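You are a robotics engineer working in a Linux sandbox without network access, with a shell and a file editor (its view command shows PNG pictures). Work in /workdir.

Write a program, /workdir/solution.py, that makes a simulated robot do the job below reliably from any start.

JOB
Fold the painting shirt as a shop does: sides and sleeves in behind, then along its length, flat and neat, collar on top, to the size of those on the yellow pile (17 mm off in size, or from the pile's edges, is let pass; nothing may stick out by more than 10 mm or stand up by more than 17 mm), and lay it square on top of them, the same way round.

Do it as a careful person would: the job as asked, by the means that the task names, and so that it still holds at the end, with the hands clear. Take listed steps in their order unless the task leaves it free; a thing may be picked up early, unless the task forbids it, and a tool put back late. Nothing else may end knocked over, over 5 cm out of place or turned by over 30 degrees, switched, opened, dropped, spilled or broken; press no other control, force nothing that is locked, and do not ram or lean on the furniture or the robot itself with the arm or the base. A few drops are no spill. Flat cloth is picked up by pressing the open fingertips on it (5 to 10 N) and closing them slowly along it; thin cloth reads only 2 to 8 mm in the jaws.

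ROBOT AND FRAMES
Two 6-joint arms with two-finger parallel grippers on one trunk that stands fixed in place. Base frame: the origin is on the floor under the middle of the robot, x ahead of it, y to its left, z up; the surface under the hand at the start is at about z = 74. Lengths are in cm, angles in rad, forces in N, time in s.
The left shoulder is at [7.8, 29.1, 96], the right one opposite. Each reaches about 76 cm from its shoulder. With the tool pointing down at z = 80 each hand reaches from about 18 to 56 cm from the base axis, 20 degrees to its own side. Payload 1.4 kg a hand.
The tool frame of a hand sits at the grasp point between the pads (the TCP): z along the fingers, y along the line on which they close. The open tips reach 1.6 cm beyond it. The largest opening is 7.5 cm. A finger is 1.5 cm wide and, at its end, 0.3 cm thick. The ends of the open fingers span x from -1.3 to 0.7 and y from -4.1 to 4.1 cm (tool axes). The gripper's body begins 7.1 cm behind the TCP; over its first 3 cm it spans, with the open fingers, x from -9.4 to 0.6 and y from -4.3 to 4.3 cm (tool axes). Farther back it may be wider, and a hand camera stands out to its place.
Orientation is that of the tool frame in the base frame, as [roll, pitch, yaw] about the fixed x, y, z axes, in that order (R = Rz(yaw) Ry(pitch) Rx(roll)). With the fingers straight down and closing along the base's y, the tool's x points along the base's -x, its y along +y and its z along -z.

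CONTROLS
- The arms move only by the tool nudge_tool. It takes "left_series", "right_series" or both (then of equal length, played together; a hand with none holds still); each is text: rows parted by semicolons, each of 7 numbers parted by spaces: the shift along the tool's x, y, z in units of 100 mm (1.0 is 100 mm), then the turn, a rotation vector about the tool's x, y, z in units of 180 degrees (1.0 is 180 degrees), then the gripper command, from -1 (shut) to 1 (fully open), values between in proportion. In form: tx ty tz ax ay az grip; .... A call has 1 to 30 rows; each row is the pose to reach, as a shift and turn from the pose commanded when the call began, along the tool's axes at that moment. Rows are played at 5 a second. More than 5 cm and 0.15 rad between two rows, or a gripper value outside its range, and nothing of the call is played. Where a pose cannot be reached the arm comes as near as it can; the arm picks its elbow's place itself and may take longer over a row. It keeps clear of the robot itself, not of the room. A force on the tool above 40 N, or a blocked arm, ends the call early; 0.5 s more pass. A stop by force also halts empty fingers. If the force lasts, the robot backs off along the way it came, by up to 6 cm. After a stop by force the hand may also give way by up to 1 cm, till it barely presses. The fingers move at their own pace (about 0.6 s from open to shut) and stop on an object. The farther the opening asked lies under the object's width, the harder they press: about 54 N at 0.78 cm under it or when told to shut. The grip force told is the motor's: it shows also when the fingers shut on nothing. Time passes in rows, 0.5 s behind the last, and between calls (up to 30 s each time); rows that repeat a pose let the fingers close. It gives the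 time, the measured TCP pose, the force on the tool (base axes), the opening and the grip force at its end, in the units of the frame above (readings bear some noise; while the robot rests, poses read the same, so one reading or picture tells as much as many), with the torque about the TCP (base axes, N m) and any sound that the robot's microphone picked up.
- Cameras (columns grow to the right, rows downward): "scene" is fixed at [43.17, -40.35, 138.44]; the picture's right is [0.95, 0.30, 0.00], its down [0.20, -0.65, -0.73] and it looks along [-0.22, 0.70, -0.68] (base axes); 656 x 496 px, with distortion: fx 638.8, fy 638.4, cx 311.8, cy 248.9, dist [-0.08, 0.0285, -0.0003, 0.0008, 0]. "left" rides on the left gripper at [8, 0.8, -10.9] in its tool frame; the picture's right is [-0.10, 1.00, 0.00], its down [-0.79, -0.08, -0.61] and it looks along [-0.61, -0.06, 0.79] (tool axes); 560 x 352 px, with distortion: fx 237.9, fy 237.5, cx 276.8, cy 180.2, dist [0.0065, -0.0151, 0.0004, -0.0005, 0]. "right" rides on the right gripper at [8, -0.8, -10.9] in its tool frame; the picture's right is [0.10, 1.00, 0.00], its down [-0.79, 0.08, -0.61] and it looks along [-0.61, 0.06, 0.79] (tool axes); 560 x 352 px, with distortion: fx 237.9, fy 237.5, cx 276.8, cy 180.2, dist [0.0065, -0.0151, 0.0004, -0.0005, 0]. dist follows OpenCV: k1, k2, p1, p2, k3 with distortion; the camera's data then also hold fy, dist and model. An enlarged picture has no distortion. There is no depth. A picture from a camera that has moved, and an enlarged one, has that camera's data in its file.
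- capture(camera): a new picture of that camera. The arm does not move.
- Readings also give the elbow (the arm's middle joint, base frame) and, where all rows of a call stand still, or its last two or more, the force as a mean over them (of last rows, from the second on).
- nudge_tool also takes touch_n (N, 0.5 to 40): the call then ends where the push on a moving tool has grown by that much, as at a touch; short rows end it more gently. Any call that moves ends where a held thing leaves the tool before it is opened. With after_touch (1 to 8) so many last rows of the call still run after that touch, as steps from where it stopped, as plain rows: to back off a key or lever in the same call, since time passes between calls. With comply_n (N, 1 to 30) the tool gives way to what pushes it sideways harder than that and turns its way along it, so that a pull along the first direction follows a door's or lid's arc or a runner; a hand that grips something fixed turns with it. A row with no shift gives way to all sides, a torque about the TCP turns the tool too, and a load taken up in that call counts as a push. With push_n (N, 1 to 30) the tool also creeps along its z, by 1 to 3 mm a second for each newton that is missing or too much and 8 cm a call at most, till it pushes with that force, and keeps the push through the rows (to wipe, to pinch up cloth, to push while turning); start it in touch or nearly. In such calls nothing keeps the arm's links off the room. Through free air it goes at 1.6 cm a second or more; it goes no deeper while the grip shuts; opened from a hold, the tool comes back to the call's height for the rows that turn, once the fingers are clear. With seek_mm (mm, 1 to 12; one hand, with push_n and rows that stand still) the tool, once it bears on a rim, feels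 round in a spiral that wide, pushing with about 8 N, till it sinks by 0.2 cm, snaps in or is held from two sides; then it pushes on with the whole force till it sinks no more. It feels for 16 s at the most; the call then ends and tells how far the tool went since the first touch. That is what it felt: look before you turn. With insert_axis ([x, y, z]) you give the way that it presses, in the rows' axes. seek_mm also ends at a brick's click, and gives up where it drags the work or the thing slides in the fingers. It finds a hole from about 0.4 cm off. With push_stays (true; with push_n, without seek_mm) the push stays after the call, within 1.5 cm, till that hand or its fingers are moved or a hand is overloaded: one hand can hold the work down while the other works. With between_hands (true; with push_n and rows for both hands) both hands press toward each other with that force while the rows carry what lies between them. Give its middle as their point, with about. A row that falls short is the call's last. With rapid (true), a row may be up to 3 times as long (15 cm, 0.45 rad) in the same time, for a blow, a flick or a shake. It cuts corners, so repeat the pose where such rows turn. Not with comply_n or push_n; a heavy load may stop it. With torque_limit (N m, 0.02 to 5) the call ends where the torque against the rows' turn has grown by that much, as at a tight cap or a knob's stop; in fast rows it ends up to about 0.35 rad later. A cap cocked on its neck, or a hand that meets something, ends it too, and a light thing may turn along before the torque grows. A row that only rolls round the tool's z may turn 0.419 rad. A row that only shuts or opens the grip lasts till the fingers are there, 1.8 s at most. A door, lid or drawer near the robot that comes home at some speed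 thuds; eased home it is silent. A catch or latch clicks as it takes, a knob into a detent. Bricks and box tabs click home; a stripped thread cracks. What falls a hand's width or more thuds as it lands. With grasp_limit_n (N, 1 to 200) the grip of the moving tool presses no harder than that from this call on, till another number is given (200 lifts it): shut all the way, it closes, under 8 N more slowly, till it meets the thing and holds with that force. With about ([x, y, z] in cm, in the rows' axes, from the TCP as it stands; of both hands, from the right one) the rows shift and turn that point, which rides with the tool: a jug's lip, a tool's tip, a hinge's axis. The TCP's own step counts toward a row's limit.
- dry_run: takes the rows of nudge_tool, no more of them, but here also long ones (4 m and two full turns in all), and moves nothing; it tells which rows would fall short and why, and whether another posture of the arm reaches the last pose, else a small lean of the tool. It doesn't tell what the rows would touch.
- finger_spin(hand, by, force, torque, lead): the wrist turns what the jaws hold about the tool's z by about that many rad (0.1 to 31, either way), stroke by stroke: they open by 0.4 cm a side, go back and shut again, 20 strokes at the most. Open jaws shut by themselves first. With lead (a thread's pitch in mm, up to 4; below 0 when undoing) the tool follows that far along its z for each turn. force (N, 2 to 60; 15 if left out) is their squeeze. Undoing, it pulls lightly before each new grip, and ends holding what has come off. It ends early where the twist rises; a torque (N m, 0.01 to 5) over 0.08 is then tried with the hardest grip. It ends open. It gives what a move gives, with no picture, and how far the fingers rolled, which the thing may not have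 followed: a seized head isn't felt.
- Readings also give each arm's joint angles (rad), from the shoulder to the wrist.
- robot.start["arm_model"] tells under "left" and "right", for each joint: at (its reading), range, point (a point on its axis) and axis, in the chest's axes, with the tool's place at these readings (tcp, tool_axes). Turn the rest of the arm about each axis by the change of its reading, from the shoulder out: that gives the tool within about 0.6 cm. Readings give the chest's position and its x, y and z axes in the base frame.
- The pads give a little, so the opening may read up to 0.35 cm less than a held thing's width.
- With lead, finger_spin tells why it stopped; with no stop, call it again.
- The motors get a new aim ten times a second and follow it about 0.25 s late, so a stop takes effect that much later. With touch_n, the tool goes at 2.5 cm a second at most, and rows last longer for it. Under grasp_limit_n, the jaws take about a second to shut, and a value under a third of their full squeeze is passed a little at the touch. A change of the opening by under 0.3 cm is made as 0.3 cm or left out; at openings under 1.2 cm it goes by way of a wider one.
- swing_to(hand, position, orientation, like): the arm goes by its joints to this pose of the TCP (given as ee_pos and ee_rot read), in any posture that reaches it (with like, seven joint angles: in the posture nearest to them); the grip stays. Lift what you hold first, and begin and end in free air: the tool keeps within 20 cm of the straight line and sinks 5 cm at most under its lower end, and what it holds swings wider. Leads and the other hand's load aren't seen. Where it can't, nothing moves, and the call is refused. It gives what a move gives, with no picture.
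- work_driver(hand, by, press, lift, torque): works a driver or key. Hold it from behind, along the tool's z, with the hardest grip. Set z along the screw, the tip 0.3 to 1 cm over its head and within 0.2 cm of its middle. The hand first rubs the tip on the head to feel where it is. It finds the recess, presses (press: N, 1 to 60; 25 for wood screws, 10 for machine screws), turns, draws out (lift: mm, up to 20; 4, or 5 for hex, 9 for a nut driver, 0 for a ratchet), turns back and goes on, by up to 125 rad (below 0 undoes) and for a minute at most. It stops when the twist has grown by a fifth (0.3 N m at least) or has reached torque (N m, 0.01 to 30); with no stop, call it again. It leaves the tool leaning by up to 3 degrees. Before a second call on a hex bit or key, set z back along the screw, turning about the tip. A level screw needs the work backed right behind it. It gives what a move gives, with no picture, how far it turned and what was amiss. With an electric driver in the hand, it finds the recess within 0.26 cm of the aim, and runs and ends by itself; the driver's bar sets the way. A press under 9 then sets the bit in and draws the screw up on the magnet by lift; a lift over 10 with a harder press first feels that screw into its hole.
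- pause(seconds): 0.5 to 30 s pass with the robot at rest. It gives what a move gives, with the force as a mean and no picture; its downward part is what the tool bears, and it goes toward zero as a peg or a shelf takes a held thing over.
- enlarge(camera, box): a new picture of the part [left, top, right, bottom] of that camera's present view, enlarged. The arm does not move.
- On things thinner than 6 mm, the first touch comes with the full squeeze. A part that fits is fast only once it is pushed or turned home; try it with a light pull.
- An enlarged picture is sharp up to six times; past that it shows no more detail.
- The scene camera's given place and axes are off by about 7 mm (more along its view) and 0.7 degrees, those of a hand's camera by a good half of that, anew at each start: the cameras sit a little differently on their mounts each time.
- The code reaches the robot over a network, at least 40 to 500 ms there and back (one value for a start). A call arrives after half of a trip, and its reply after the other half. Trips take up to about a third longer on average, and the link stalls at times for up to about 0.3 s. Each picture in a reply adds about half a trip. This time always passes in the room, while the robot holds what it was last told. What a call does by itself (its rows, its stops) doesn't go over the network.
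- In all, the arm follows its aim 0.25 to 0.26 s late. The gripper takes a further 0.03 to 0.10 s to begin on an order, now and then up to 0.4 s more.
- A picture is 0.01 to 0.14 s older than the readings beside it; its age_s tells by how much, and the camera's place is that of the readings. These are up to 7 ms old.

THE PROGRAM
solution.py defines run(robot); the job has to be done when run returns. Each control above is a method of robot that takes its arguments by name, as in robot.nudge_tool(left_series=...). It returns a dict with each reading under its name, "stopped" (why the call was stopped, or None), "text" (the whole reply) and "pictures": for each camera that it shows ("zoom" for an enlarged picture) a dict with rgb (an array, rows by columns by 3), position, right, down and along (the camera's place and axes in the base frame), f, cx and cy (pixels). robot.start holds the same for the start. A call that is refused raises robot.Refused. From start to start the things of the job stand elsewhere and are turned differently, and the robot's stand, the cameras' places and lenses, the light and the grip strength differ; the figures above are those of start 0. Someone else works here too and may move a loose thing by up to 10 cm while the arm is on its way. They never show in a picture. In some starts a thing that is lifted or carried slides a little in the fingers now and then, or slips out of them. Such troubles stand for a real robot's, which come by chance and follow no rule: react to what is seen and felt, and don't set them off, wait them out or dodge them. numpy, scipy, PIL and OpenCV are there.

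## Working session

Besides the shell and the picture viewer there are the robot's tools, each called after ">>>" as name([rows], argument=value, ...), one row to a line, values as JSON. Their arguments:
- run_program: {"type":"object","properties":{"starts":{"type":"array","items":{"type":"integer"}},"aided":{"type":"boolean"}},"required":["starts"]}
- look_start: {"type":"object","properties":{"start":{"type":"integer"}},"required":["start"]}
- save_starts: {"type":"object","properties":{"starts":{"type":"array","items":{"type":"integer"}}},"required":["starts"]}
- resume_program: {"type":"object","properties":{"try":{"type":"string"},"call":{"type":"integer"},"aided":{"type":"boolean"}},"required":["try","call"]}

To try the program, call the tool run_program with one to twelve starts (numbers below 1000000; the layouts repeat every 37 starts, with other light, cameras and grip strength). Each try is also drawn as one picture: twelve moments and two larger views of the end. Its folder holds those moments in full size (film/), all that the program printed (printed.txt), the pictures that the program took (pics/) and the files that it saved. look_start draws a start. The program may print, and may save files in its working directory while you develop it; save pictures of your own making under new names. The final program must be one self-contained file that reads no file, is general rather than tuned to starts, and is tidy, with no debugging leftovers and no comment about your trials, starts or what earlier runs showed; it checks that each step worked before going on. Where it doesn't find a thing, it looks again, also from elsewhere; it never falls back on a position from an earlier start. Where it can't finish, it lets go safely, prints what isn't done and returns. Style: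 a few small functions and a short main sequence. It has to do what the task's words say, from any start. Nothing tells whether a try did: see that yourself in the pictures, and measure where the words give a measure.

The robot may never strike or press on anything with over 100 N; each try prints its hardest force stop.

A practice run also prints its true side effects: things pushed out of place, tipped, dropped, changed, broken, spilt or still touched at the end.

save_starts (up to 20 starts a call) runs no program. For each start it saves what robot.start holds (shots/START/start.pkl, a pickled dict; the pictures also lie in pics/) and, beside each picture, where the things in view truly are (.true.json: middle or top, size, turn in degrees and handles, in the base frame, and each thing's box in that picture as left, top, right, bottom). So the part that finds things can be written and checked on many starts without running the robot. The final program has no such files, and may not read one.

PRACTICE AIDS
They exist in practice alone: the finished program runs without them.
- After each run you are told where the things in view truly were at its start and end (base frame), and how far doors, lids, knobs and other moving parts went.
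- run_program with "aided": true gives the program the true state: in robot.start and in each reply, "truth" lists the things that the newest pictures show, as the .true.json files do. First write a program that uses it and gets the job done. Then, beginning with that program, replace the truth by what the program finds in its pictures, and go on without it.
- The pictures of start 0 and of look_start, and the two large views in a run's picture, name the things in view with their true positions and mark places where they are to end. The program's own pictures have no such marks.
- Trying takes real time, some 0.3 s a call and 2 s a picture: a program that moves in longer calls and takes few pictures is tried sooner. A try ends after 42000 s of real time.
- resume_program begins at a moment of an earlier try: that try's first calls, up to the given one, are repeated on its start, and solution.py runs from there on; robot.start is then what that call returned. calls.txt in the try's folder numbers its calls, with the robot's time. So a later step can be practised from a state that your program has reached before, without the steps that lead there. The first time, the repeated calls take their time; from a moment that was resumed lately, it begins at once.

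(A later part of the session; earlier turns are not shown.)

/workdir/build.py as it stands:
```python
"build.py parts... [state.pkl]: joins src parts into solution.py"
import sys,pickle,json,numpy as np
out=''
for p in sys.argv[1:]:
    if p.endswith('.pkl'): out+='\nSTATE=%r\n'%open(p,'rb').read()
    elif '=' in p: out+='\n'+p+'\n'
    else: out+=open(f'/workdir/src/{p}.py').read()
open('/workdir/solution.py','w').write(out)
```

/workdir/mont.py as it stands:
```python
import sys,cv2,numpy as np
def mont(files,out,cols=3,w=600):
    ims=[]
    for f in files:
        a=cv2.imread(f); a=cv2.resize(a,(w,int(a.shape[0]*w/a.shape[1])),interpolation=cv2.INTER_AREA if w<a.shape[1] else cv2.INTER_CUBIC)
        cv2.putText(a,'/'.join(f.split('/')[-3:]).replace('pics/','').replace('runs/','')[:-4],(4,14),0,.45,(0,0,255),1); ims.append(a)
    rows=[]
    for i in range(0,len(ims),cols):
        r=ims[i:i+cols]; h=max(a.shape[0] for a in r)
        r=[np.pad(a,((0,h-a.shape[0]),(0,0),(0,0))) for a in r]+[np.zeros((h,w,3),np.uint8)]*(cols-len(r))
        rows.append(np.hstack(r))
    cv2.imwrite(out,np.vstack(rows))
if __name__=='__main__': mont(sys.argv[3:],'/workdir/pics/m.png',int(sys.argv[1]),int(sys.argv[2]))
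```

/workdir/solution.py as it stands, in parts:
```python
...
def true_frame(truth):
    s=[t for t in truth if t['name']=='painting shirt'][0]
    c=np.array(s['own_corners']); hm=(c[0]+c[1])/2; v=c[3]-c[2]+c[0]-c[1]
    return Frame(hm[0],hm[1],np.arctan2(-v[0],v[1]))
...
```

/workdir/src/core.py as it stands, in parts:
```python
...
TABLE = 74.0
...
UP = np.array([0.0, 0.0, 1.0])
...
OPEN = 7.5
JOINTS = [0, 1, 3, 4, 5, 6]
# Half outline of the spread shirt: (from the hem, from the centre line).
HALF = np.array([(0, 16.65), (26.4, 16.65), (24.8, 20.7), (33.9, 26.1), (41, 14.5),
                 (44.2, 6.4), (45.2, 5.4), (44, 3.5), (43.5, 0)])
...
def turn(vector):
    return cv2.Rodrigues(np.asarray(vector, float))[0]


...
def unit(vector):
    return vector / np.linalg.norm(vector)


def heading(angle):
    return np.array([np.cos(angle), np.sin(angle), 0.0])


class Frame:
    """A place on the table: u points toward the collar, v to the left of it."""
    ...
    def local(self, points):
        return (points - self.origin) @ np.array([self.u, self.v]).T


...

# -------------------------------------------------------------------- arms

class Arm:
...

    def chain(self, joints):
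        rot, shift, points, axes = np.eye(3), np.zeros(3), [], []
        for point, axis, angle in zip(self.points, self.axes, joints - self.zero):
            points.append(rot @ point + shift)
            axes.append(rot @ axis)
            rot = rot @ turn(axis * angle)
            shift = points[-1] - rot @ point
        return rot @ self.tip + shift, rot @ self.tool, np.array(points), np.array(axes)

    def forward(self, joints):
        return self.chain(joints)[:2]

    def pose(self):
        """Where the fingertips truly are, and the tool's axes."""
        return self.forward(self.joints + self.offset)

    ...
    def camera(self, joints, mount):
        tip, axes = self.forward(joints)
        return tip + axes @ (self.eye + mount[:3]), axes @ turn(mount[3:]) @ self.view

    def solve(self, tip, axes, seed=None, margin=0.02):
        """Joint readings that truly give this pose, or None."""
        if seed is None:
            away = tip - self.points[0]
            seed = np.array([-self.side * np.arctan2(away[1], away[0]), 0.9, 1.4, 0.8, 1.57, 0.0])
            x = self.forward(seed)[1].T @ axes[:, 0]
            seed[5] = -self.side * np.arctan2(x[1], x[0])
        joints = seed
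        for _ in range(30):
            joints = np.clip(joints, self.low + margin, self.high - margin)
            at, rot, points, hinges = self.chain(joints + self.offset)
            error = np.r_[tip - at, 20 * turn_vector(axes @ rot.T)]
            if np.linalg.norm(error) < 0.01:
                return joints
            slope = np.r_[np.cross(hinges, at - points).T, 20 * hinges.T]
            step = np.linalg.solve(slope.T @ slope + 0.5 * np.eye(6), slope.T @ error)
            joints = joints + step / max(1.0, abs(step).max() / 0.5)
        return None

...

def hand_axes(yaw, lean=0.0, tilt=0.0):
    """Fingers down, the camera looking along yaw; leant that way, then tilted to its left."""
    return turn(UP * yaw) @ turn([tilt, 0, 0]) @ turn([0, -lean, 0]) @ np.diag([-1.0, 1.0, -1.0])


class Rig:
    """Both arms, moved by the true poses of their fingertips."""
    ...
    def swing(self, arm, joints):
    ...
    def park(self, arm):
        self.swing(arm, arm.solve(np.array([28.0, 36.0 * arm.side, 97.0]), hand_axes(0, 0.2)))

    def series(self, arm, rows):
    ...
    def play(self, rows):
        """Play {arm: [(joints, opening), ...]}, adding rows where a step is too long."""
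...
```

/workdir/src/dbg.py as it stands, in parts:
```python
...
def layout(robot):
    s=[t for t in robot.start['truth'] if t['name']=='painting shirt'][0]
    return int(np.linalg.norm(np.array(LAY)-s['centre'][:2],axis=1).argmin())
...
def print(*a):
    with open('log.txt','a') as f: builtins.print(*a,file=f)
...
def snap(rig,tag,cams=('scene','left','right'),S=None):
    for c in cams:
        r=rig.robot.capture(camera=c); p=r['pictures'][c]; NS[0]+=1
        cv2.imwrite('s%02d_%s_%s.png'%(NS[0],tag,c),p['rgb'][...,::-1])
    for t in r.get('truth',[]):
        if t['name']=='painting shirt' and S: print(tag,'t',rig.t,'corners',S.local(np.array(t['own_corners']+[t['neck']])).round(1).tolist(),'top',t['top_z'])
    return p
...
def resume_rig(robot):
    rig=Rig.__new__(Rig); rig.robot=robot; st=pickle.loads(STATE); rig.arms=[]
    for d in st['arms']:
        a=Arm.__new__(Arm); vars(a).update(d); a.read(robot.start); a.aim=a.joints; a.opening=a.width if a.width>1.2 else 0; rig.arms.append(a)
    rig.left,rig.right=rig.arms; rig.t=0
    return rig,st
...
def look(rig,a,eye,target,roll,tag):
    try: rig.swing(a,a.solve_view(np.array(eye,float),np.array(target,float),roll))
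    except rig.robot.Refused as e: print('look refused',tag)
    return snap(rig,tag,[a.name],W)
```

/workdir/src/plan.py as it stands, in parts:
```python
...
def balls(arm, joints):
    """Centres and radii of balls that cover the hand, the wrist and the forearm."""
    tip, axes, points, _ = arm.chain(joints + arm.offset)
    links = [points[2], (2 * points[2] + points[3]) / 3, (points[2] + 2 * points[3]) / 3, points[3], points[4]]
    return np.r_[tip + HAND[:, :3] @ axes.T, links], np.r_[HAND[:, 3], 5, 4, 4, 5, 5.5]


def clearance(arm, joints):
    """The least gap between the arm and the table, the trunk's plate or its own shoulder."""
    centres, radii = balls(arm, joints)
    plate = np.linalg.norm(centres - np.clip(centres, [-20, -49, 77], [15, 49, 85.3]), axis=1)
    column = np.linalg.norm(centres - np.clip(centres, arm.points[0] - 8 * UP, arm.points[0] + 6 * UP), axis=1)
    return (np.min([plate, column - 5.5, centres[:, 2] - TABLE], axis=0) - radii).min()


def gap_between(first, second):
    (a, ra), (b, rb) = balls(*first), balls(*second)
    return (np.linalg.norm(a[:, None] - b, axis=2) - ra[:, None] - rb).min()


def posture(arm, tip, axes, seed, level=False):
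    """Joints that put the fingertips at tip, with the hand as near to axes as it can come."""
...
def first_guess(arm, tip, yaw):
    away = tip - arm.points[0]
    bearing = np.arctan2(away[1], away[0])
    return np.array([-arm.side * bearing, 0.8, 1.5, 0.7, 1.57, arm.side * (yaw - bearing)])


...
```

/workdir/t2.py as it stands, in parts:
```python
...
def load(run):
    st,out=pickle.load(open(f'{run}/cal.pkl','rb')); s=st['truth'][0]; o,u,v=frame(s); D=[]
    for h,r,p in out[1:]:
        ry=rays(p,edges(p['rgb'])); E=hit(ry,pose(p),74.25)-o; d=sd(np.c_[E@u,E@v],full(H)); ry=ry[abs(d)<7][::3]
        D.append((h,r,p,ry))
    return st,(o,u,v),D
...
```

```bash
cd /workdir && cat > src/e5.py <<'E'
def run(robot):
    rig=Rig(robot); L,R=rig.arms; rng=np.random.default_rng(layout(robot)); out=[]
    for a in rig.arms: rig.park(a)
    rig.swing(R,R.solve(np.array([25,-62,97.]),hand_axes(-1,.2)))
    n=0
    while n<120:
        c=np.array([rng.uniform(25,42),rng.uniform(-22,15),rng.uniform(80,90)]); ang=rng.uniform(-1.9,-.1); d=heading(ang)
        yl,yr=rng.choice([0,np.pi],p=[.7,.3]),rng.choice([0,np.pi])
        al=hand_axes(ang+yl+rng.normal()*.2,rng.uniform(-.1,.8)*np.cos(yl),rng.normal()*.15); ar=hand_axes(ang+yr+rng.normal()*.2,rng.uniform(-.5,.3)*np.cos(yr),rng.normal()*.15)
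        rows=[]; qr=None; g=[]; ql=L.solve(c,al,None,.05)
        if ql is None or clearance(L,ql)<5: continue
        for s in np.arange(32,0,-.5):
            qr=R.solve(c+s*d,ar,qr,.05)
            if qr is None or clearance(R,qr)<3: 
                if g: break
                continue
            gap=gap_between((L,ql),(R,qr))
            if gap<7: g.append(gap); rows.append(np.r_[qr,7.5])
            if gap<-3 or len(g)==30: break
        if len(g)<8 or g[0]<6 or g[-1]>-1: continue
        try: rig.swing(L,ql); t=robot.dry_run(right_series=rig.series(R,rows))['text']
        except robot.Refused as e: continue
        n+=1; out.append((L.joints,np.array(rows),g,t))
    pickle.dump(out,open('gap.pkl','wb')); out=[]
    rig.park(L)
    while len(out)<150:
        far=rng.random()<.5
        c=np.array([0,rng.uniform(-42,-20) if far else rng.uniform(-20,28),rng.uniform(74,84)])
        if far: yl=rng.choice([0,np.pi],p=[.9,.1]); al=hand_axes(-1.5+yl+rng.normal()*.3,rng.uniform(.6,1.3)*np.cos(yl),rng.normal()*.3)
        else: al=hand_axes(rng.uniform(-2.5,1),rng.uniform(-.3,.7),rng.normal()*.2)
        rows=[]; q=L.aim
        q=posture(L,c+[36,0,0],al,first_guess(L,c+[36,0,0],-1))[0]
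        for x in np.arange(36,15,-.7):
            q1=L.solve(c+[x,0,0],al,q,.05)
            if q1 is not None: q=q1; rows.append(np.r_[q,7.5])
        if len(rows)<8: continue
        try: out.append((np.array(rows),robot.dry_run(left_series=rig.series(L,rows[:30]))['text']))
        except robot.Refused as e: continue
    pickle.dump((R.joints,out),open('trunk.pkl','wb'))
E
python build.py core plan dbg e5
```

```text
(no output)
```

>>> run_program(starts=[32,2], aided=true)

```text
start 32: the program ran to its end; ended at 208 s after 394 calls; force stops 0; side effects: none; picture: runs/011_start32/film.png
truly, at the start (base frame, cm): painting shirt middle [45.7, 1.2, 74.2], its own corners (two of the hem, then the upper outer ends) [[19.7, 13.0, 74.2], [26.3, -19.7, 74.2], [61.9, -21.2, 74.3], [51.9, 28.2, 74.2]], the middle of its top edge [65.6, 5.2, 74.2], 100% lying open; folded painting shirt middle [33.0, -45.5, 77.1], turned -117.0 degrees; folded painting shirt middle [33.8, -45.1, 75.0], turned -119.0 degrees
truly, at the end (base frame, cm): painting shirt middle [45.7, 1.2, 74.2], its own corners (two of the hem, then the upper outer ends) [[19.7, 13.0, 74.2], [26.3, -19.7, 74.2], [61.9, -21.2, 74.3], [51.9, 28.2, 74.2]], the middle of its top edge [65.6, 5.2, 74.2], 100% lying open; folded painting shirt middle [33.0, -45.5, 77.1], turned -117.0 degrees; folded painting shirt middle [33.8, -45.1, 75.0], turned -119.0 degrees

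start 2: the program ran to its end; ended at 274 s after 394 calls; force stops 0; side effects: none; picture: runs/011_start2/film.png
truly, at the start (base frame, cm): painting shirt middle [46.4, -3.0, 74.2], its own corners (two of the hem, then the upper outer ends) [[21.4, 10.7, 74.2], [25.5, -22.4, 74.2], [60.9, -26.7, 74.3], [54.7, 23.4, 74.3]], the middle of its top edge [66.5, -0.6, 74.2], 100% lying open; folded painting shirt middle [32.7, -49.2, 77.1], turned -85.0 degrees; folded painting shirt middle [33.9, -48.5, 75.0], turned -87.0 degrees
truly, at the end (base frame, cm): painting shirt middle [46.4, -3.0, 74.2], its own corners (two of the hem, then the upper outer ends) [[21.4, 10.7, 74.2], [25.5, -22.4, 74.2], [60.9, -26.7, 74.3], [54.7, 23.4, 74.3]], the middle of its top edge [66.5, -0.6, 74.2], 100% lying open; folded painting shirt middle [32.7, -49.2, 77.1], turned -85.0 degrees; folded painting shirt middle [33.9, -48.5, 75.0], turned -87.0 degrees
```

```bash
cd /workdir && python - <<'E'
import pickle,numpy as np,re,collections
o=pickle.load(open('runs/011_start32/gap.pkl','rb'))
for l,r,g,t in o[:2]: print(len(g),np.round(g,1),t[:500],'\n')
print(collections.Counter(re.sub(r'[-\d.]+','#',t)[:150] for *_,t in o).most_common(6))
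o=pickle.load(open('runs/011_start32/trunk.pkl','rb'))[1]
print(collections.Counter(re.sub(r'[-\d.]+','#',t)[:150] for *_,t in o).most_common(6))
E
```

```text
20 [ 6.9  6.4  5.9  5.5  5.1  4.6  4.2  3.7  3.1  2.5  1.9  1.3  0.7  0.2
 -0.4 -1.  -1.6 -2.1 -2.7 -3.2] right hand would fall short: row 17, 18, 19, 20 (row 17: the arm would meet the other arm; short by 0.7 cm and 0.0 rad; no clear posture reaches the last pose from here; it does with the tool turned by [0.017, -0.262, 0.017] rad about the base axes) 

25 [ 7.   6.4  5.9  5.4  4.9  4.4  3.9  3.4  2.9  2.4  2.   1.5  1.1  0.6
  0.2 -0.2 -0.5 -0.9 -1.2 -1.4 -1.7 -1.9 -2.1 -2.6 -3. ] right hand would fall short: row 22, 23, 24, 25 (row 22: the arm would meet the other arm; short by 0.5 cm and 0.0 rad; no clear posture reaches the last pose from here; it does with the tool turned by [0.122, 0.227, -0.052] rad about the base axes) 

[('every row is in reach', 50), ('right hand would fall short: row #, # (row #: the arm would meet the other arm; short by # cm and # rad; no clear posture reaches the last pose from h', 11), ('right hand would fall short: row #, #, # (row #: the arm would meet the other arm; short by # cm and # rad; no clear posture reaches the last pose fro', 10), ('right hand would fall short: row #, #, #, # (row #: the arm would meet the other arm; short by # cm and # rad; no clear posture reaches the last pose ', 9), ('right hand would fall short: row #, #, #, #, # (row #: the arm would meet the other arm; short by # cm and # rad; no clear posture reaches the last po', 9), ('right hand would fall short: row #, #, #, #, #, # (row #: the arm would meet the other arm; short by # cm and # rad; no clear posture reaches the last', 6)]
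[("left hand would fall short: row #, #, #, #, #, #, #, #, # (row #: the arm would meet the robot's body; short by # cm and # rad; no clear posture reach", 19), ("left hand would fall short: row #, #, #, #, #, #, #, #, #, #, # (row #: the arm would meet the robot's body; short by # cm and # rad; no clear posture", 19), ("left hand would fall short: row #, #, #, #, #, #, # (row #: the arm would meet the robot's body; short by # cm and # rad; no clear posture reaches the", 18), ("left hand would fall short: row #, #, #, #, #, #, #, # (row #: the arm would meet the robot's body; short by # cm and # rad; no clear posture reaches ", 14), ("left hand would fall short: row #, #, #, #, #, #, #, #, #, #, #, #, # (row #: the arm would meet the robot's body; short by # cm and # rad; no clear p", 11), ("left hand would fall short: row #, #, #, #, #, #, #, #, #, #, #, # (row #: the arm would meet the robot's body; short by # cm and # rad; no clear post", 8)]
```

```bash
cd /workdir && cat > t7.py <<'E'
import pickle,numpy as np,re,collections,solution as s
np.set_printoptions(linewidth=200,suppress=True)
A=collections.defaultdict(list);B=collections.defaultdict(list)
for st in (32,2):
    class R: start=pickle.load(open(f'shots/{st}/start.pkl','rb'))
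    rig=s.Rig(R); L,R=rig.arms
    for l,r,g,t in pickle.load(open(f'runs/011_start{st}/gap.pkl','rb')):
        m=re.search(r'row (\d+): ([^;]*)',t)
        if m:
            i=int(m[1])-1; (a,ra),(b,rb)=s.balls(L,l),s.balls(R,r[i,:6]); d=np.linalg.norm(a[:,None]-b,axis=2)-ra[:,None]-rb
            A[tuple(map(int,np.unravel_index(d.argmin(),d.shape)))+(m[2][-9:],)].append(round(float(d.min()),1))
    rj,o=pickle.load(open(f'runs/011_start{st}/trunk.pkl','rb'))
    for r,t in o:
        m=re.search(r'row (\d+): ([^;]*)',t)
        if m:
            i=int(m[1])-1; c,ra=s.balls(L,r[i,:6]); d=np.linalg.norm(c-np.clip(c,[-20,-49,77],[15,49,85.3]),axis=1)-ra
            B[int(d.argmin()),m[2][-9:]].append(np.r_[d.min(),c[d.argmin()]].round(1))
for k in sorted(A): print(k,sorted(A[k]))
for k in sorted(B):
    v=np.array(B[k]); v=v[v[:,0].argsort()]; print(k,len(v),v[np.linspace(0,len(v)-1,5).astype(int)].tolist())
E
python t7.py
```

```text
(0, 12, 'other arm') [-2.9, -2.6, -2.5]
(4, 5, 'other arm') [-2.3, -1.8, -1.7, -1.6, -1.3, -0.4]
(4, 5, 'shoulder)') [6.6, 6.9, 7.0, 7.0, 7.1, 7.3]
(4, 6, 'other arm') [-3.2, -2.6, -2.0, -1.3, -0.1]
(4, 7, 'other arm') [-0.8]
(4, 12, 'other arm') [-2.0, -1.6, -1.4, -0.9, -0.2, -0.0, 0.7]
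(4, 12, 'shoulder)') [6.9, 7.0, 7.2]
(5, 3, 'other arm') [-0.7]
(5, 4, 'other arm') [-0.4]
(5, 4, 'shoulder)') [7.1]
(5, 6, 'other arm') [-2.9, -2.7, -2.1, -2.1, -2.1, -2.0]
(5, 12, 'other arm') [-0.5]
(6, 0, 'other arm') [-2.5, -2.5, -2.5, -2.4, -2.2]
(6, 4, 'other arm') [-3.0, -2.8, -2.8, -2.1, -1.8, -1.3, -1.2, -0.4]
(6, 5, 'other arm') [-2.0, -1.5]
(6, 6, 'other arm') [-2.3, -1.7]
(7, 0, 'other arm') [-1.8, -1.7, -1.5]
(12, 0, 'other arm') [-3.3, -3.0, -2.8, -2.6, -2.6, -2.6, -2.6, -1.9, -1.5, -1.3, -0.9, -0.2, -0.1]
(12, 4, 'shoulder)') [6.7]
(12, 5, 'shoulder)') [6.1, 6.7]
(12, 7, 'other arm') [-0.5]
(12, 11, 'other arm') [0.4]
(12, 12, 'other arm') [-3.4, -3.3, -3.1, -2.9, -2.9, -2.8, -2.8, -2.7, -2.6, -2.6, -2.6, -2.6, -2.5, -2.5, -2.5, -2.4, -2.4, -2.4, -2.4, -2.4, -2.4, -2.3, -2.3, -2.2, -2.2, -2.2, -2.2, -2.1, -2.1, -2.1, -2.1, -2.1, -2.0, -2.0, -2.0, -1.9, -1.9, -1.8, -1.7, -1.7, -1.6, -1.6, -1.6, -1.6, -1.5, -1.5, -1.4, -1.4, -1.4, -1.3, -1.1, -1.1, -1.1, -1.0, -0.9, -0.9, -0.9, -0.8, -0.8, -0.7, -0.7, -0.7, -0.4, -0.2, -0.1, 0.2, 0.3, 0.6]
(12, 12, 'shoulder)') [6.5, 6.9]
(0, "ot's body") 83 [[-1.9, 14.6, -18.3, 77.0], [-0.0, 16.9, -23.9, 80.1], [0.6, 6.7, 0.0, 87.8], [1.5, 18.4, 25.1, 84.9], [6.9, 12.5, 27.4, 94.1]]
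(2, "ot's body") 21 [[0.4, 16.6, -9.2, 86.1], [1.9, 18.3, 18.9, 85.3], [3.7, 17.4, 15.5, 89.8], [6.3, 18.9, -4.4, 92.0], [7.6, 20.3, 13.3, 92.6]]
(3, "ot's body") 120 [[0.8, 17.2, 8.3, 85.5], [2.1, 18.5, -13.4, 85.1], [2.6, 19.0, -22.8, 82.7], [3.4, 17.3, -27.8, 89.5], [7.3, 19.0, -16.0, 93.0]]
(4, "ot's body") 1 [[4.3, 18.8, -5.8, 89.5], [4.3, 18.8, -5.8, 89.5], [4.3, 18.8, -5.8, 89.5], [4.3, 18.8, -5.8, 89.5], [4.3, 18.8, -5.8, 89.5]]
(5, "ot's body") 43 [[0.7, 16.9, -35.4, 86.2], [1.9, 18.3, 2.3, 81.2], [2.6, 16.7, -34.4, 88.9], [3.1, 18.3, -5.4, 88.3], [6.0, 19.9, -15.2, 90.8]]
(6, "ot's body") 5 [[-2.3, 15.7, -32.1, 86.9], [2.6, 20.5, -27.5, 88.8], [5.0, 17.6, -8.5, 93.9], [5.2, 20.0, 1.1, 93.0], [5.5, 23.0, 4.0, 90.4]]
(7, "ot's body") 8 [[0.1, 17.5, -28.3, 87.9], [0.2, 18.0, -15.7, 87.5], [0.3, 18.0, -18.2, 87.6], [0.5, 18.0, -12.7, 88.0], [2.1, 17.2, -26.6, 90.4]]
(11, "ot's body") 15 [[0.3, 19.2, -18.4, 88.6], [0.4, 18.0, -4.6, 89.8], [0.6, 20.6, -0.1, 85.8], [0.9, 20.8, -8.3, 86.4], [2.4, 20.7, 0.2, 89.9]]
(12, "ot's body") 1 [[1.0, 19.0, -22.8, 90.4], [1.0, 19.0, -22.8, 90.4], [1.0, 19.0, -22.8, 90.4], [1.0, 19.0, -22.8, 90.4], [1.0, 19.0, -22.8, 90.4]]
```

```bash
cd /workdir && cat > t7.py <<'E'
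import pickle,numpy as np,re,collections,solution as s
np.set_printoptions(linewidth=200,suppress=True)
B=collections.defaultdict(list)
s.HAND=np.r_[s.HAND,[(0,3.9,0,.5),(0,-3.9,0,.5)]]
for st in (32,2):
    class R: start=pickle.load(open(f'shots/{st}/start.pkl','rb'))
    rig=s.Rig(R); L,R=rig.arms
    rj,o=pickle.load(open(f'runs/011_start{st}/trunk.pkl','rb'))
    for r,t in o:
        m=re.search(r'row (\d+): ([^;]*)',t)
        if m and int(m[1])>1:
            i=int(m[1])-1; c,ra=s.balls(L,r[i,:6]); d=np.linalg.norm(c-np.clip(c,[-20,-49,70],[15,49,85.3]),axis=1)-ra
            e=np.linalg.norm(c-np.clip(c,[6,-30,80],[6,-30,97]),axis=1)-ra-5.5
            if e.min()<d.min(): B[int(e.argmin()),'col'].append(np.r_[e.min(),c[e.argmin()]].round(1))
            else: B[int(d.argmin()),'plate'].append(np.r_[d.min(),c[d.argmin()]].round(1))
for k in sorted(B):
    v=np.array(B[k]); v=v[v[:,0].argsort()]; print(k,len(v),v[np.linspace(0,len(v)-1,min(len(v),6)).astype(int)].tolist())
E
python t7.py
```

```text
(0, 'plate') 71 [[-1.9, 14.9, -26.0, 76.8], [-0.4, 16.5, -19.5, 79.0], [0.2, 16.9, 23.7, 86.2], [0.6, 17.5, -17.9, 74.0], [1.1, 18.0, -8.6, 84.0], [6.9, 12.5, 27.4, 94.1]]
(2, 'plate') 2 [[0.4, 16.6, -9.2, 86.1], [0.8, 17.0, 23.5, 86.3]]
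(3, 'plate') 52 [[1.1, 17.5, -31.7, 83.2], [1.5, 17.4, -27.5, 86.9], [2.0, 18.4, -15.3, 83.6], [2.2, 18.6, -26.3, 85.3], [2.5, 18.9, -21.9, 83.6], [4.1, 17.9, 12.0, 89.9]]
(5, 'col') 1 [[0.7, 13.2, -32.4, 94.9]]
(5, 'plate') 34 [[1.3, 17.6, -27.2, 85.8], [1.7, 18.0, -24.1, 86.2], [2.1, 17.6, -32.6, 87.6], [2.5, 18.9, -1.6, 85.7], [2.8, 15.6, 15.4, 89.4], [4.1, 14.2, -9.6, 90.8]]
(6, 'plate') 1 [[2.6, 20.5, -27.5, 88.8]]
(7, 'plate') 5 [[0.1, 17.5, -28.3, 87.9], [0.2, 18.0, -15.7, 87.5], [0.3, 18.0, -18.2, 87.6], [0.3, 16.0, -15.3, 88.9], [0.5, 18.0, -12.7, 88.0]]
(8, 'plate') 20 [[-0.0, 15.5, 14.5, 76.0], [0.5, 16.0, -5.5, 82.9], [1.0, 16.5, 14.1, 83.9], [1.3, 16.8, -0.9, 73.6], [1.9, 17.4, 15.6, 76.4], [3.3, 18.8, 0.1, 81.5]]
(9, 'plate') 87 [[-0.0, 15.5, -2.5, 77.3], [0.7, 16.2, -9.9, 81.3], [1.2, 16.7, 6.3, 82.1], [1.5, 17.0, -0.2, 74.5], [2.1, 17.6, -17.2, 83.2], [3.6, 19.1, 7.2, 81.3]]
(13, 'plate') 12 [[0.3, 19.2, -18.4, 88.6], [0.4, 18.0, -4.6, 89.8], [0.5, 19.2, -19.5, 88.9], [0.5, 16.2, -19.4, 90.7], [0.7, 20.6, -13.5, 86.5], [1.5, 19.5, -14.3, 90.0]]
(14, 'col') 5 [[-0.5, 14.3, -23.7, 98.0], [0.2, 16.8, -26.9, 94.6], [0.8, 17.8, -29.5, 93.2], [0.8, 16.3, -26.1, 101.5], [1.1, 17.9, -29.2, 99.0]]
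(14, 'plate') 1 [[1.0, 19.0, -22.8, 90.4]]
```

```bash
cd /workdir && mkdir -p old && cp src/*.py old/ && python - <<'E'
import re
s=open('src/core.py').read()
a=s.index('    def chain(self, joints):'); b=s.index('    def forward(self')
s=s[:a]+'''    def chain(self, joints):
        """Fingertips, tool axes and a point on each joint, for one posture or a stack of them."""
        angles = (np.asarray(joints) - self.zero)[..., None, None]
        cross = np.cross(np.eye(3), self.axes[:, None])
        spins = np.eye(3) + np.sin(angles) * cross + (1 - np.cos(angles)) * (cross @ cross)
        rot, points = np.eye(3), [self.points[0] + 0 * angles[..., 0, 0]]
        for i, link in enumerate(np.diff(np.r_[self.points, [self.tip]], axis=0)):
            rot = rot @ spins[..., i, :, :]
            points.append(points[-1] + rot @ link)
        return points[-1], rot @ self.tool, np.stack(points, axis=-2)

'''+s[b:]
a=s.index('    def solve(self, tip'); b=s.index('def hand_axes')
s=s[:a]+'''    def solve(self, tip, axes, seed):
        """The joint readings that truly give this pose, as nearly as the arm can."""
        def miss(joints):
            at, rot = self.forward(joints + self.offset)
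            return np.c_[at - tip, 6 * (rot - axes).reshape(-1, 9)]
        return minimise(miss, seed, self.low + 0.005, self.high - 0.005)

    def shifted(self, joints, shift):
        tip, axes = self.forward(joints + self.offset)
        return self.solve(tip + shift, axes, joints)

    def solve_view(self, eye, target, roll):
        """Joint readings that put the camera near eye, with target above the fingers."""
        def miss(joints):
            at, view = self.camera(joints + self.offset, self.mount)
            sight = view @ unit(np.array([0, -0.36, 1.0]))
            return np.c_[at - eye, 100 * (sight - unit(target - at)), 4 * (joints[:, 5] - roll)]
        return minimise(miss, [0.3, 0.3, 1.4, 1.2, 1.5, roll], self.low + 0.06, self.high - 0.06)


'''+s[b:]
s=s.replace('''    return vector / np.linalg.norm(vector)
''','''    return vector / np.linalg.norm(vector, axis=-1, keepdims=True)
''')
s=s.replace('''# -------------------------------------------------------------------- arms
''','''def minimise(miss, seed, low, high):
    """Least squares within bounds; miss takes a stack of trial values."""
    def slope(x):
        values = miss(x + 1e-6 * np.eye(len(x) + 1, len(x)))
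        return (values[:-1] - values[-1]).T / 1e-6
    return least_squares(lambda x: miss(x[None])[0], np.clip(seed, low + 1e-3, high - 1e-3), slope,
                         (low, high), max_nfev=40, ftol=1e-3, xtol=1e-5).x


# -------------------------------------------------------------------- arms
''')
s=s.replace("self.swing(arm, arm.solve(np.array([28.0, 36.0 * arm.side, 97.0]), hand_axes(0, 0.2)))","self.swing(arm, PARKED)")
s=s.replace("JOINTS = [0, 1, 3, 4, 5, 6]\n","JOINTS = [0, 1, 3, 4, 5, 6]\nPARKED = np.array([-0.3, -0.1, 1.9, 1.1, 1.57, 0.0])\n")
open('src/core.py','w').write(s)
E
cat > src/plan.py <<'E'


# ---------------------------------------------------------------- planning

HAND = np.array([(8.8, 0, -13.8, 1.9), (3, 0, -13.8, 1), (-0.8, 4.4, -9.5, 1.5), (-0.8, -4.4, -9.5, 1.5),
                 (-8.4, 4.4, -9.5, 1.5), (-8.4, -4.4, -9.5, 1.5), (-4.5, 0, -11, 4), (-4.5, 0, -17, 3.5)])
FOREARM = np.array([(1, 0, 0, 5), (2 / 3, 1 / 3, 0, 4), (1 / 3, 2 / 3, 0, 4), (0, 1, 0, 5), (0, 0, 1, 5.5)])
RADII = np.r_[HAND[:, 3], FOREARM[:, 3]]


def balls(arm, joints):
    """Centres of the balls that cover the hand, the wrist and the forearm."""
    tip, axes, points = arm.chain(joints)
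    return np.concatenate([tip[:, None] + HAND[:, :3] @ axes.swapaxes(1, 2), FOREARM[:, :3] @ points[:, 2:5]], 1)


def box_gap(centres, low, high):
    return np.linalg.norm(centres - np.clip(centres, low, high), axis=-1) - RADII


def intrusion(rig, postures):
    """How much too near each ball is to the table, the pile, the trunk or the other arm."""
    read = [balls(arm, joints) for arm, joints in postures.items()]
    gaps = []
    for (arm, joints), centres in zip(postures.items(), read):
        true = balls(arm, joints + arm.offset)
        on_pile = np.concatenate([rig.pile.local(true), true[..., 2:]], axis=2)
        gaps += [true[..., 2] - RADII - TABLE - 1.2, box_gap(on_pile, [-12, -10, 0], [12, 10, 78.2]) - 1.2]
        for points in (true, centres):
            gaps.append(box_gap(points, [-20, -49, 0], [15, 49, 85.3]) - 1.8)
        gaps += [box_gap(centres, [6, y, 0], [6, y, 97]) - 7 for y in (-30, 30)]
    if len(read) == 2:
        apart = np.linalg.norm(read[0][:, :, None] - read[1][:, None], axis=3)
        gaps.append((apart - RADII).min(2) - RADII - 2.0)
    return np.maximum(-np.concatenate(gaps, axis=1), 0)


def reach(rig, goals, seeds, level=False):
    """Joints that bring each hand's fingertips to its goal (tip, axes), leaning as they must."""
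    def miss(stack):
        postures = dict(zip(goals, np.split(stack, len(goals), axis=1)))
        terms = [8 * intrusion(rig, postures)]
        for arm, joints in postures.items():
            (tip, axes), (at, rot) = goals[arm], arm.forward(joints + arm.offset)
            terms += [4 * (at - tip), (rot - axes)[..., 1] * ([6, 6, 80] if level else 3),
                      (rot - axes)[..., 2], 60 * np.maximum(ELBOW - joints[:, 2:3], 0)]
        return np.concatenate(terms + [0.15 * (stack - seed)], axis=1)
    seed = np.concatenate([seeds[arm] for arm in goals])
    low, high = np.concatenate([(arm.low + 0.04, arm.high - 0.04) for arm in goals], axis=1)
    best = minimise(miss, seed, low, high)
    return dict(zip(goals, np.split(best, len(goals)))), np.linalg.norm(miss(best[None]))


def first_guess(arm, tip, yaw):
    away = tip - arm.points[0]
    bearing = np.arctan2(away[1], away[0])
    roll = (yaw - bearing + np.pi) % (2 * np.pi) - np.pi
    return np.array([-arm.side * bearing, 0.8, 1.5, 0.7, 1.57, arm.side * roll])
ELBOW=0.5
E
python build.py core plan dbg && cat > common.py <<'E'
import solution as s, pickle, json, numpy as np, time
np.set_printoptions(linewidth=200,suppress=True,precision=2)
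def load(i):
    class R: start=pickle.load(open(f'/workdir/shots/{i}/start.pkl','rb'))
    T=max((json.load(open(f'/workdir/shots/{i}/pics/000_{c}.true.json'))['things'] for c in ('scene','left','right')),key=len)
    rig=s.Rig(R); p=T[1] if len(T)>1 else dict(centre=[38,-46],yaw=-90)
    rig.pile=s.Frame(*p['centre'][:2],np.radians(p['yaw']+90)); return rig,s.true_frame(T)
E
cat > t8.py <<'E'
from common import *
import itertools
rig,S=load(0); L=rig.left
for e in (.1,.2,.25,.3,.4,.5,.65): P=L.chain([0,0,e,0,1.57,0])[2]; print(e,np.linalg.norm(P[3]-P[1]).round(2),end='; ')
print(L.forward(s.PARKED))
t=time.time()
for i in range(37):
    rig,S=load(i); out=[]
    for far,near in (rig.arms,rig.arms[::-1]):
        for side in (1,-1):
            best=[]
            for f in itertools.product((0,np.pi),repeat=2):
                G={a:(S.at(k,9.45*side),s.hand_axes(S.angle+y)) for a,k,y in ((far,39.8,f[0]),(near,2.8,f[1]))}
                sd={a:s.first_guess(a,G[a][0],S.angle+y) for a,y in zip(G,f)}
                if max(abs(q[5]) for q in sd.values())>2.5: continue
                q,c=s.reach(rig,G,sd,True); best.append((round(c,1),int(f[0]>0),int(f[1]>0)))
            out.append('%5.1f %d%d'%min(best))
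    print(i,*out,sep=' |')
print(time.time()-t)
E
python t8.py
```

```text
Traceback (most recent call last):
  File "/workdir/t8.py", line 3, in <module>
    rig,S=load(0); L=rig.left
          ~~~~^^^
  File "/workdir/common.py", line 6, in load
    rig=s.Rig(R); p=T[1] if len(T)>1 else dict(centre=[38,-46],yaw=-90)
  File "/workdir/solution.py", line 163, in __init__
    self.left, self.right = self.arms = [Arm(name, robot.start) for name in ("left", "right")]
                                         ~~~^^^^^^^^^^^^^^^^^^^
  File "/workdir/solution.py", line 95, in __init__
    tip, axes = self.forward(self.joints)
                ~~~~~~~~~~~~^^^^^^^^^^^^^
  File "/workdir/solution.py", line 116, in forward
    return self.chain(joints)[:2]
           ~~~~~~~~~~^^^^^^^^
  File "/workdir/solution.py", line 109, in chain
    rot, points = np.eye(3), [self.points[0] + 0 * angles[..., 0, 0]]
                              ~~~~~~~~~~~~~~~^~~~~~~~~~~~~~~~~~~~~~~
ValueError: operands could not be broadcast together with shapes (3,) (6,) 
```

```bash
cd /workdir && sed -i 's/0 \* angles\[..., 0, 0\]\]/0 * angles[..., 0, 0, :]]/' src/core.py && python build.py core plan dbg && OMP_NUM_THREADS=1 python t8.py
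```

```text
0.1 51.49; 0.2 51.61; 0.25 51.62; 0.3 51.6; 0.4 51.45; 0.5 51.18; 0.65 50.54; (array([31.09, 37.75, 96.55]), array([[-0.93, -0.3 ,  0.23],
       [-0.29,  0.96,  0.07],
       [-0.24, -0.  , -0.97]]))
0 |  0.5 00 |  0.7 00 | 48.4 00 |  1.4 01
1 |  0.5 00 |  1.3 00 |  0.8 00 |  0.4 00
2 |  0.8 00 |  6.3 00 |  1.2 01 |  0.7 01
3 |  0.8 00 | 11.7 00 |  0.6 00 |  2.5 00
4 |  1.0 01 |  0.8 01 | 37.5 00 |  8.6 00
5 |  1.1 00 | 22.5 00 |  5.5 01 |  0.9 01
6 |  0.5 01 |  1.0 01 | 10.9 00 |  0.6 00
7 |  3.7 00 |  0.6 01 | 17.8 00 |  0.8 00
8 |  0.3 00 |  2.9 00 |  9.4 00 |  1.5 01
9 |  0.7 01 |  0.7 00 |  8.4 00 |  0.5 00
10 |  0.7 01 |  1.4 00 |  2.9 00 |  0.5 00
11 |  0.5 01 |  1.2 01 | 22.6 00 |  1.2 01
12 |  0.6 01 |  0.8 00 |  3.5 00 |  0.5 00
13 |  0.6 00 |  5.3 00 | 10.4 00 |  0.8 01
14 |  0.7 00 |  4.1 00 |  4.1 01 |  0.8 01
15 |  0.7 01 |  5.3 01 |  2.0 00 |  0.8 01
16 |  0.9 00 |  2.7 00 |  6.1 00 |  0.6 01
17 |  0.4 00 |  2.9 00 |  6.5 01 |  0.9 01
18 |  0.6 01 |  2.9 00 | 31.5 00 |  7.8 01
19 |  0.6 01 |  3.8 00 | 21.5 00 |  4.1 00
20 |  3.5 01 |  0.5 00 | 15.4 00 |  0.7 00
21 |  1.1 00 |  2.6 00 | 26.4 01 |  7.7 01
22 |  0.6 00 |  2.4 00 |  3.6 01 |  0.8 01
23 |  0.5 00 |  0.9 00 |  2.9 00 |  0.8 01
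24 |  0.6 00 |  1.0 00 | 13.6 00 |  1.3 01
25 |  0.3 00 |  0.7 00 |  6.0 00 |  1.4 01
26 |  0.7 01 |  1.2 00 |  2.2 00 |  0.7 00
27 |  0.5 01 |  2.4 00 |  8.1 00 |  0.6 01
28 |  0.8 01 |  1.6 01 |  4.2 00 |  0.5 00
29 |  0.3 00 |  0.7 00 |  8.6 00 |  1.2 01
30 |  0.6 01 |  2.7 00 |  0.8 00 |  0.8 00
31 |  0.6 00 |  1.1 00 |  8.5 01 |  0.8 01
32 |  0.7 00 |  2.1 00 |  3.6 00 |  0.8 01
33 |  0.6 00 |  9.7 00 |  1.1 01 |  0.7 01
34 |  0.4 00 |  0.6 00 | 61.0 00 |  1.0 01
35 |  0.6 00 |  7.4 00 | 24.0 00 | 10.5 00
36 |  0.7 01 |  2.1 01 | 19.0 00 |  1.0 01
11.217003345489502
```

```bash
cd /workdir && cat > t9.py <<'E'
from common import *
import itertools
def err(rig,G,q):
    o=[]
    for a in G:
        p,r=a.forward(q[a]); o.append('%s d%s skew %.0f lean %.2f'%(a.name[0],(p-G[a][0]).round(1),np.degrees(np.arccos(np.clip(r[:,1]@G[a][1][:,1],-1,1))),np.arcsin(-r[2,0])))
    return ' '.join(o)
for i in (7,20):
  for h in (2.8,5,7):
    rig,S=load(i)
    for f in ((0,0),(0,np.pi)):
        G={a:(S.at(k,9.45),s.hand_axes(S.angle+y)) for a,k,y in ((rig.left,39.8,f[0]),(rig.right,h,f[1]))}
        q,c=s.reach(rig,G,{a:s.first_guess(a,G[a][0],S.angle+y) for a,y in zip(G,f)},True); print(i,h,round(c,1),err(rig,G,q))
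rig,S=load(2)
for psi in (50,70,90):
  for y0 in (-8,0,8,16):
    out=[]
    for x0 in (34,38,42):
        S=s.Frame(x0,y0,np.radians(psi)); o=[]
        for f in itertools.product((0,np.pi),repeat=2):
            G={a:(S.at(0,7.3*a.side),s.hand_axes(S.angle-np.pi/2+y)) for a,y in zip(rig.arms,f)}
            sd={a:s.first_guess(a,G[a][0],S.angle-np.pi/2+y) for a,y in zip(G,f)}
            o.append('  -  ' if max(abs(q[5]) for q in sd.values())>2.5 else '%5.1f'%s.reach(rig,G,sd,True)[1])
        out.append(' '.join(o))
    print(psi,'%3d'%y0,*out,sep=' |')
E
OMP_NUM_THREADS=1 python t9.py
```

```text
7 2.8 3.7 l d[-0.  0.  0.] skew 0 lean 0.42 r d[-0.  -0.1  0. ] skew 35 lean -0.61
7 2.8 9.8 l d[-0.  0.  0.] skew 0 lean 0.46 r d[ 0.7 -1.4 -0.1] skew 7 lean 0.12
7 5 41.9 l d[-0.  0.  0.] skew 0 lean 0.51 r d[ 0.1 -0.1 -0. ] skew 18 lean 0.52
7 5 6.1 l d[-0.  0.  0.] skew 0 lean 0.46 r d[ 0.8 -0.7 -0. ] skew 12 lean -0.07
7 7 41.9 l d[-0.  0. -0.] skew 0 lean 0.56 r d[ 0. -0.  0.] skew 17 lean 0.71
7 7 1.9 l d[-0.  0.  0.] skew 0 lean 0.35 r d[ 0.2 -0.2 -0. ] skew 13 lean -0.22
20 2.8 7.9 l d[-0.  0. -0.] skew 0 lean 0.44 r d[ 0.7 -0.1 -0. ] skew 74 lean 0.41
20 2.8 3.5 l d[-0.  0.  0.] skew 0 lean 0.42 r d[-0.  -0.1  0. ] skew 33 lean 0.81
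20 5 3.9 l d[-0.  0. -0.] skew 0 lean 0.31 r d[-0.  -0.1  0. ] skew 37 lean -0.63
20 5 11.7 l d[-0.  0. -0.] skew 0 lean 0.37 r d[ 0.9 -1.7 -0.1] skew 8 lean 0.09
20 7 4.2 l d[-0.  0. -0.] skew 0 lean 0.31 r d[-0.  -0.1  0. ] skew 40 lean -0.63
20 7 8.1 l d[-0.  0.  0.] skew 0 lean 0.45 r d[ 1.  -1.  -0.1] skew 13 lean -0.09
50 | -8 |  4.4   2.6   -     -   |  4.4   1.6   -     -   |  1.7   0.5   -     -  
50 |  0 |  5.0   8.8   -     -   |  5.4   2.7   -     -   |  8.3   1.9   -     -  
50 |  8 |  6.2   6.9   -     -   |  7.0  13.6   -     -   |  7.7   8.1   -     -  
50 | 16 |  4.0   8.7   -     -   |  4.0   8.6   -     -   |  4.9  19.7   -     -  
70 | -8 |  4.0   3.6   6.2   4.8 |  4.0   1.8   -     -   |  6.2   1.3   -     -  
70 |  0 |  8.2   6.8   -     -   |  4.0   4.9   -     -   |  4.9   8.2   -     -  
70 |  8 |  7.6  21.3   -     -   |  6.4   6.5   -     -   |  7.7   9.4   -     -  
70 | 16 |  7.6   8.7   -     -   |  7.6   9.5   -     -   |  9.1  23.1   -     -  
90 | -8 |  3.6   -     4.3   -   |  5.1   -     1.8   -   | 10.2   -     0.6   -  
90 |  0 |  3.8   7.9   5.1   4.3 |  6.1   5.8   0.5   2.4 |  4.1   -     9.6   -  
90 |  8 | 18.1  12.1   5.1  18.8 | 28.3  31.7  35.6  23.7 |  7.6  13.3  33.8  31.7
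90 | 16 | 40.2  12.7   -     -   |  7.6  27.6   -     -   |  7.6  29.3   -     -  
```

```bash
cd /workdir && sed -i '/^ELBOW=0.5/d; s/ELBOW - joints/0.5 - joints/' src/plan.py && cat >> src/plan.py <<'E'


def between(keys, counts):
    """The first key, then the rows from each key to the next, counts of them each time."""
    return np.concatenate([keys[:1]] + [np.linspace(a, b, n + 1)[1:] for a, b, n in zip(keys, keys[1:], counts)])


def trace(rig, grips, rows):
    """Postures along rows (x, y, z, yaw, tilt) of a line, held at {arm: (offset, extra yaw)}."""
    path, misses = [], []
    for *middle, yaw, tilt in rows:
        goals = {arm: (middle + offset * heading(yaw), hand_axes(yaw, 0, tilt) @ turn(UP * extra))
                 for arm, (offset, extra) in grips.items()}
        seeds = path[-1] if path else {arm: first_guess(arm, goals[arm][0], yaw + grips[arm][1]) for arm in grips}
        postures, miss = reach(rig, goals, seeds, level=not path)
        path.append(postures)
        misses.append(miss)
    return path, np.array(misses)


def follow(rig, path, opening=0.0):
    rig.play({arm: [(postures[arm], opening) for postures in path] for arm in path[0]})


def pinch(rig, postures, opening, force=8.0):
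    """Press the open fingertips on the cloth at these postures and close them along it."""
    follow(rig, [{arm: arm.shifted(arm.aim, 0.1 * UP) for arm in postures}], opening)
    poses = {arm: arm.forward(joints + arm.offset) for arm, joints in postures.items()}
    middle = np.mean([tip for tip, _ in poses.values()], axis=0) - 1e-3 * UP
    above = reach(rig, {arm: (tip + 7 * UP + 3 * unit(tip - middle), axes) for arm, (tip, axes) in poses.items()}, postures)[0]
    for arm in postures:
        rig.swing(arm, above[arm])
    shifts = {arm: 2.0 * UP for arm in postures}

    def go():
        follow(rig, [{arm: arm.shifted(postures[arm], shifts[arm]) for arm in postures}], opening)
    go()
    free = {arm: arm.force[2] for arm in postures}
    for arm in postures:
        shifts[arm] = 0.7 * (poses[arm][0] - arm.pose()[0])
        shifts[arm][2] = -0.4
    for _ in range(4):
        go()
        print('press', *['%s %.2f %.2f %.1f' % (a.name, shifts[a][2], a.pose()[0][2] - TABLE, a.force[2] - free[a]) for a in postures])  #DEBUG
        short = {arm: force - (arm.force[2] - free[arm]) for arm in postures}
        if max(short.values()) < 2.5:
            break
        for arm in postures:
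            stiffness = 700 / np.linalg.norm((arm.pose()[0] - arm.points[0])[:2])
            shifts[arm][2] -= short[arm] / stiffness
    rig.play({arm: [(arm.shifted(arm.aim, UP * 0.03 * (i % 2)), width)
                    for i, width in enumerate(np.linspace(opening, 0, 7)[1:], 1)] for arm in postures})
    print('shut', rig.t, *['%s %.2f %s' % (a.name, a.width, (a.pose()[0] - poses[a][0]).round(1)) for a in postures])  #DEBUG
E
cat >> src/dbg.py <<'E'
def show(path,idx):
    for i in idx:
        o=[]
        for a,q in path[i].items():
            p,r=a.forward(q+a.offset); o.append('%s %s y%s z%s'%(a.name[0],p.round(1),r[:,1].round(2),r[:,2].round(2)))
        print(i,*o,'\n')
E
cat > src/e4.py <<'E'
def run(robot):
    rig,_=resume_rig(robot); R=rig.right; L=rig.left; rig.pile=Frame(33,-45.5,np.radians(-27))
    E=Frame(36,-6,np.radians(60)); A=E.angle-np.pi/2
    def k(a,h,t): return [*E.at(a,0,h),A,t]
    keys=np.array([[39.1,0,74.3,0,0],[39.1,0,84,0,0],[39.1,0,98,0,0],k(14,23,0),k(10,17,0),k(-3,6,.2),k(-9,2,.3),k(-11,4,.3),k(-11,10,.2)])
    P,e=trace(rig,{L:(-8.3,np.pi),R:(8.3,0)},between(keys,[3,4,5,3,6,3,2,2])); print(e.round(1)); show(P,[0,7,12,24])
    pinch(rig,P[0],4.5,9); snap(rig,'pin')
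    follow(rig,P[1:13]); snap(rig,'up',S=W)
    follow(rig,P[13:25]); snap(rig,'dn',S=W)
    follow(rig,P[24:],2.5); rig.park(R); rig.park(L)
    snap(rig,'end',['scene'],S=W); look(rig,R,[25,-20,95],E.at(0,0),0,'end')
E
python build.py core plan dbg runs/008_start32/state_B.pkl e4 && python mock.py 32
```

```text
 32 [0.5 0.5 0.5 0.6 0.5 0.5 0.6 0.7 0.8 1.2 1.6 2.  2.5 2.3 2.2 2.1 1.9 1.8
 1.6 1.5 1.5 1.5 1.5 1.5 1.7 1.6 1.5 1.3 1.3] | 0 l [30.8 -0.  74.3] y[ 0.04 -1.   -0.  ] z[ 0.36  0.01 -0.93] r [47.4 -0.  74.3] y[-0.  1.  0.] z[ 0.23  0.   -0.97] 
 | 7 l [30.8  0.  98. ] y[ 0.08 -1.    0.02] z[ 0.42  0.01 -0.91] r [47.4 -0.  98. ] y[-0.01  1.    0.03] z[ 0.44  0.03 -0.9 ] 
 | 12 l [35.8 10.3 97. ] y[ 0.24 -0.97 -0.04] z[ 0.61  0.18 -0.77] r [50.2  2.  97. ] y[0.44 0.89 0.13] z[ 0.59 -0.18 -0.79] 
 | 24 l [24.3 -9.6 76. ] y[-0.01 -0.99 -0.13] z[-0.21  0.13 -0.97] r [ 38.7 -17.9  76. ] y[0.48 0.83 0.28] z[-0.15  0.39 -0.91] 
 | 
```

```bash
cd /workdir && sed -i 's/E=Frame(36,-6,np.radians(60))/E=Frame(38,-8,np.radians(85))/' src/e4.py && python build.py core plan dbg runs/008_start32/state_B.pkl e4 && python mock.py 32 | head -3
```

```text
 32 [0.5 0.5 0.5 0.6 0.5 0.5 0.6 0.7 0.7 0.7 0.8 0.9 0.9 0.8 0.8 0.7 0.6 0.6
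 0.4 0.4 0.3 0.3 0.3 0.5 0.6 0.8 0.9 0.5 0.4] | 0 l [30.8 -0.  74.3] y[ 0.04 -1.   -0.  ] z[ 0.36  0.01 -0.93] r [47.4 -0.  74.3] y[-0.  1.  0.] z[ 0.23  0.   -0.97] 
```

>>> resume_program(try="008_start32", call=78, aided=true)

```text
start 32: the program crashed; ended at 90 s after 10 calls; force stops 0; side effects: sh tee is still touched; picture: runs/012_start32/film.png
truly, at the start (base frame, cm): painting shirt middle [45.7, 1.2, 74.2], its own corners (two of the hem, then the upper outer ends) [[19.7, 13.0, 74.2], [26.3, -19.7, 74.2], [61.9, -21.2, 74.3], [51.9, 28.2, 74.2]], the middle of its top edge [65.6, 5.2, 74.2], 100% lying open; folded painting shirt middle [33.0, -45.5, 77.1], turned -117.0 degrees; folded painting shirt middle [33.8, -45.1, 75.0], turned -119.0 degrees
truly, at the end (base frame, cm): painting shirt middle [40.4, 0.7, 83.3], its own corners (two of the hem, then the upper outer ends) [[39.4, -3.7, 74.2], [50.3, -2.2, 75.6], [45.3, 1.5, 76.5], [39.2, 1.2, 76.4]], the middle of its top edge [39.4, 7.0, 74.2], 19% lying open
Traceback (most recent call last):
  File "solution.py", line 568, in run
    follow(rig,P[1:13]); snap(rig,'up',S=W)
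    ~~~~~~^^^^^^^^^^^^^
  File "solution.py", line 472, in follow
    rig.play({arm: [(postures[arm], opening) for postures in path] for arm in path[0]})
    ~~~~~~~~^^^^^^^^^^^^^^^^^^^^^^^^^^^^^^^^^^^^^^^^^^^^^^^^^^^^^^^^^^^^^^^^^^^^^^^^^^^
  File "solution.py", line 209, in play
    self.take(reply, rows)
    ~~~~~~~~~^^^^^^^^^^^^^
  File "solution.py", line 173, in take
    raise Failed("a move ended early: %s" % (reply["stopped"] or "out of reach"))
<run_path>.Failed: a move ended early: out of reach
```

```bash
cd /workdir && grep -v '^$' runs/012_start32/log.txt | tail -n +6; python mont.py 3 600 runs/012_start32/s0*.png $(ls runs/012_start32/film/*.png | tail -3)
```

```text
24 l [ 29.  -16.2  76. ] y[-0.1  -0.99 -0.13] z[ 0.22  0.1  -0.97] r [ 45.5 -17.7  76. ] y[0.08 0.95 0.3 ] z[-0.22  0.31 -0.93] 
press left -0.40 0.69 9.7 right -0.40 0.49 7.2
shut 88.0 left 0.81 [ 1.3 -0.8  0.5] right 0.36 [0.1 0.2 0.3]
STOP t: 90.2
left_ee_pos: [30.57, -0.76, 93.45]
left_ee_rot: [3.081, -0.34, 0.078]
left_ft_force: [0.1, 0.4, -3.4]
left_wrist_torque: [-0.06, -0.11, 0.04]
left_grip_width: 0.78
left_finger_force: 6.8
left_joint angles: [1.119, 0.239, 0.0, 1.843, 0.871, 1.864, -1.981]
left_elbow: [9.61, 22.6, 121.58]
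left hand out of reach, approached as far as the arm can: row 6 (row 6: the arm would meet the other arm; short by 2.7 cm and 0.052 rad)
right_ee_pos: [47.64, 2.1, 96.38]
right_ee_rot: [3.031, 0.415, 3.089]
right_ft_force: [9.2, 6.3, 1.6]
right_wrist_torque: [0.05, 0.0, 0.04]
right_grip_width: 0.36
right_finger_force: 50.2
right_joint angles: [0.663, 0.888, 0.0, 0.621, 1.241, 1.752, 0.656]
right_elbow: [23.69, -16.09, 112.61]
left joints allow a turn about the tool's z of: [0.0, -0.175]
right joints allow a turn about the tool's z of: [1.396, 0.0]
chest position: [0.0, -0.01, 95.98]
chest axes: [[1.0, 0.0, 0.0], [0.0, 1.0, 0.0], [0.0, 0.0, 1.0]]
```

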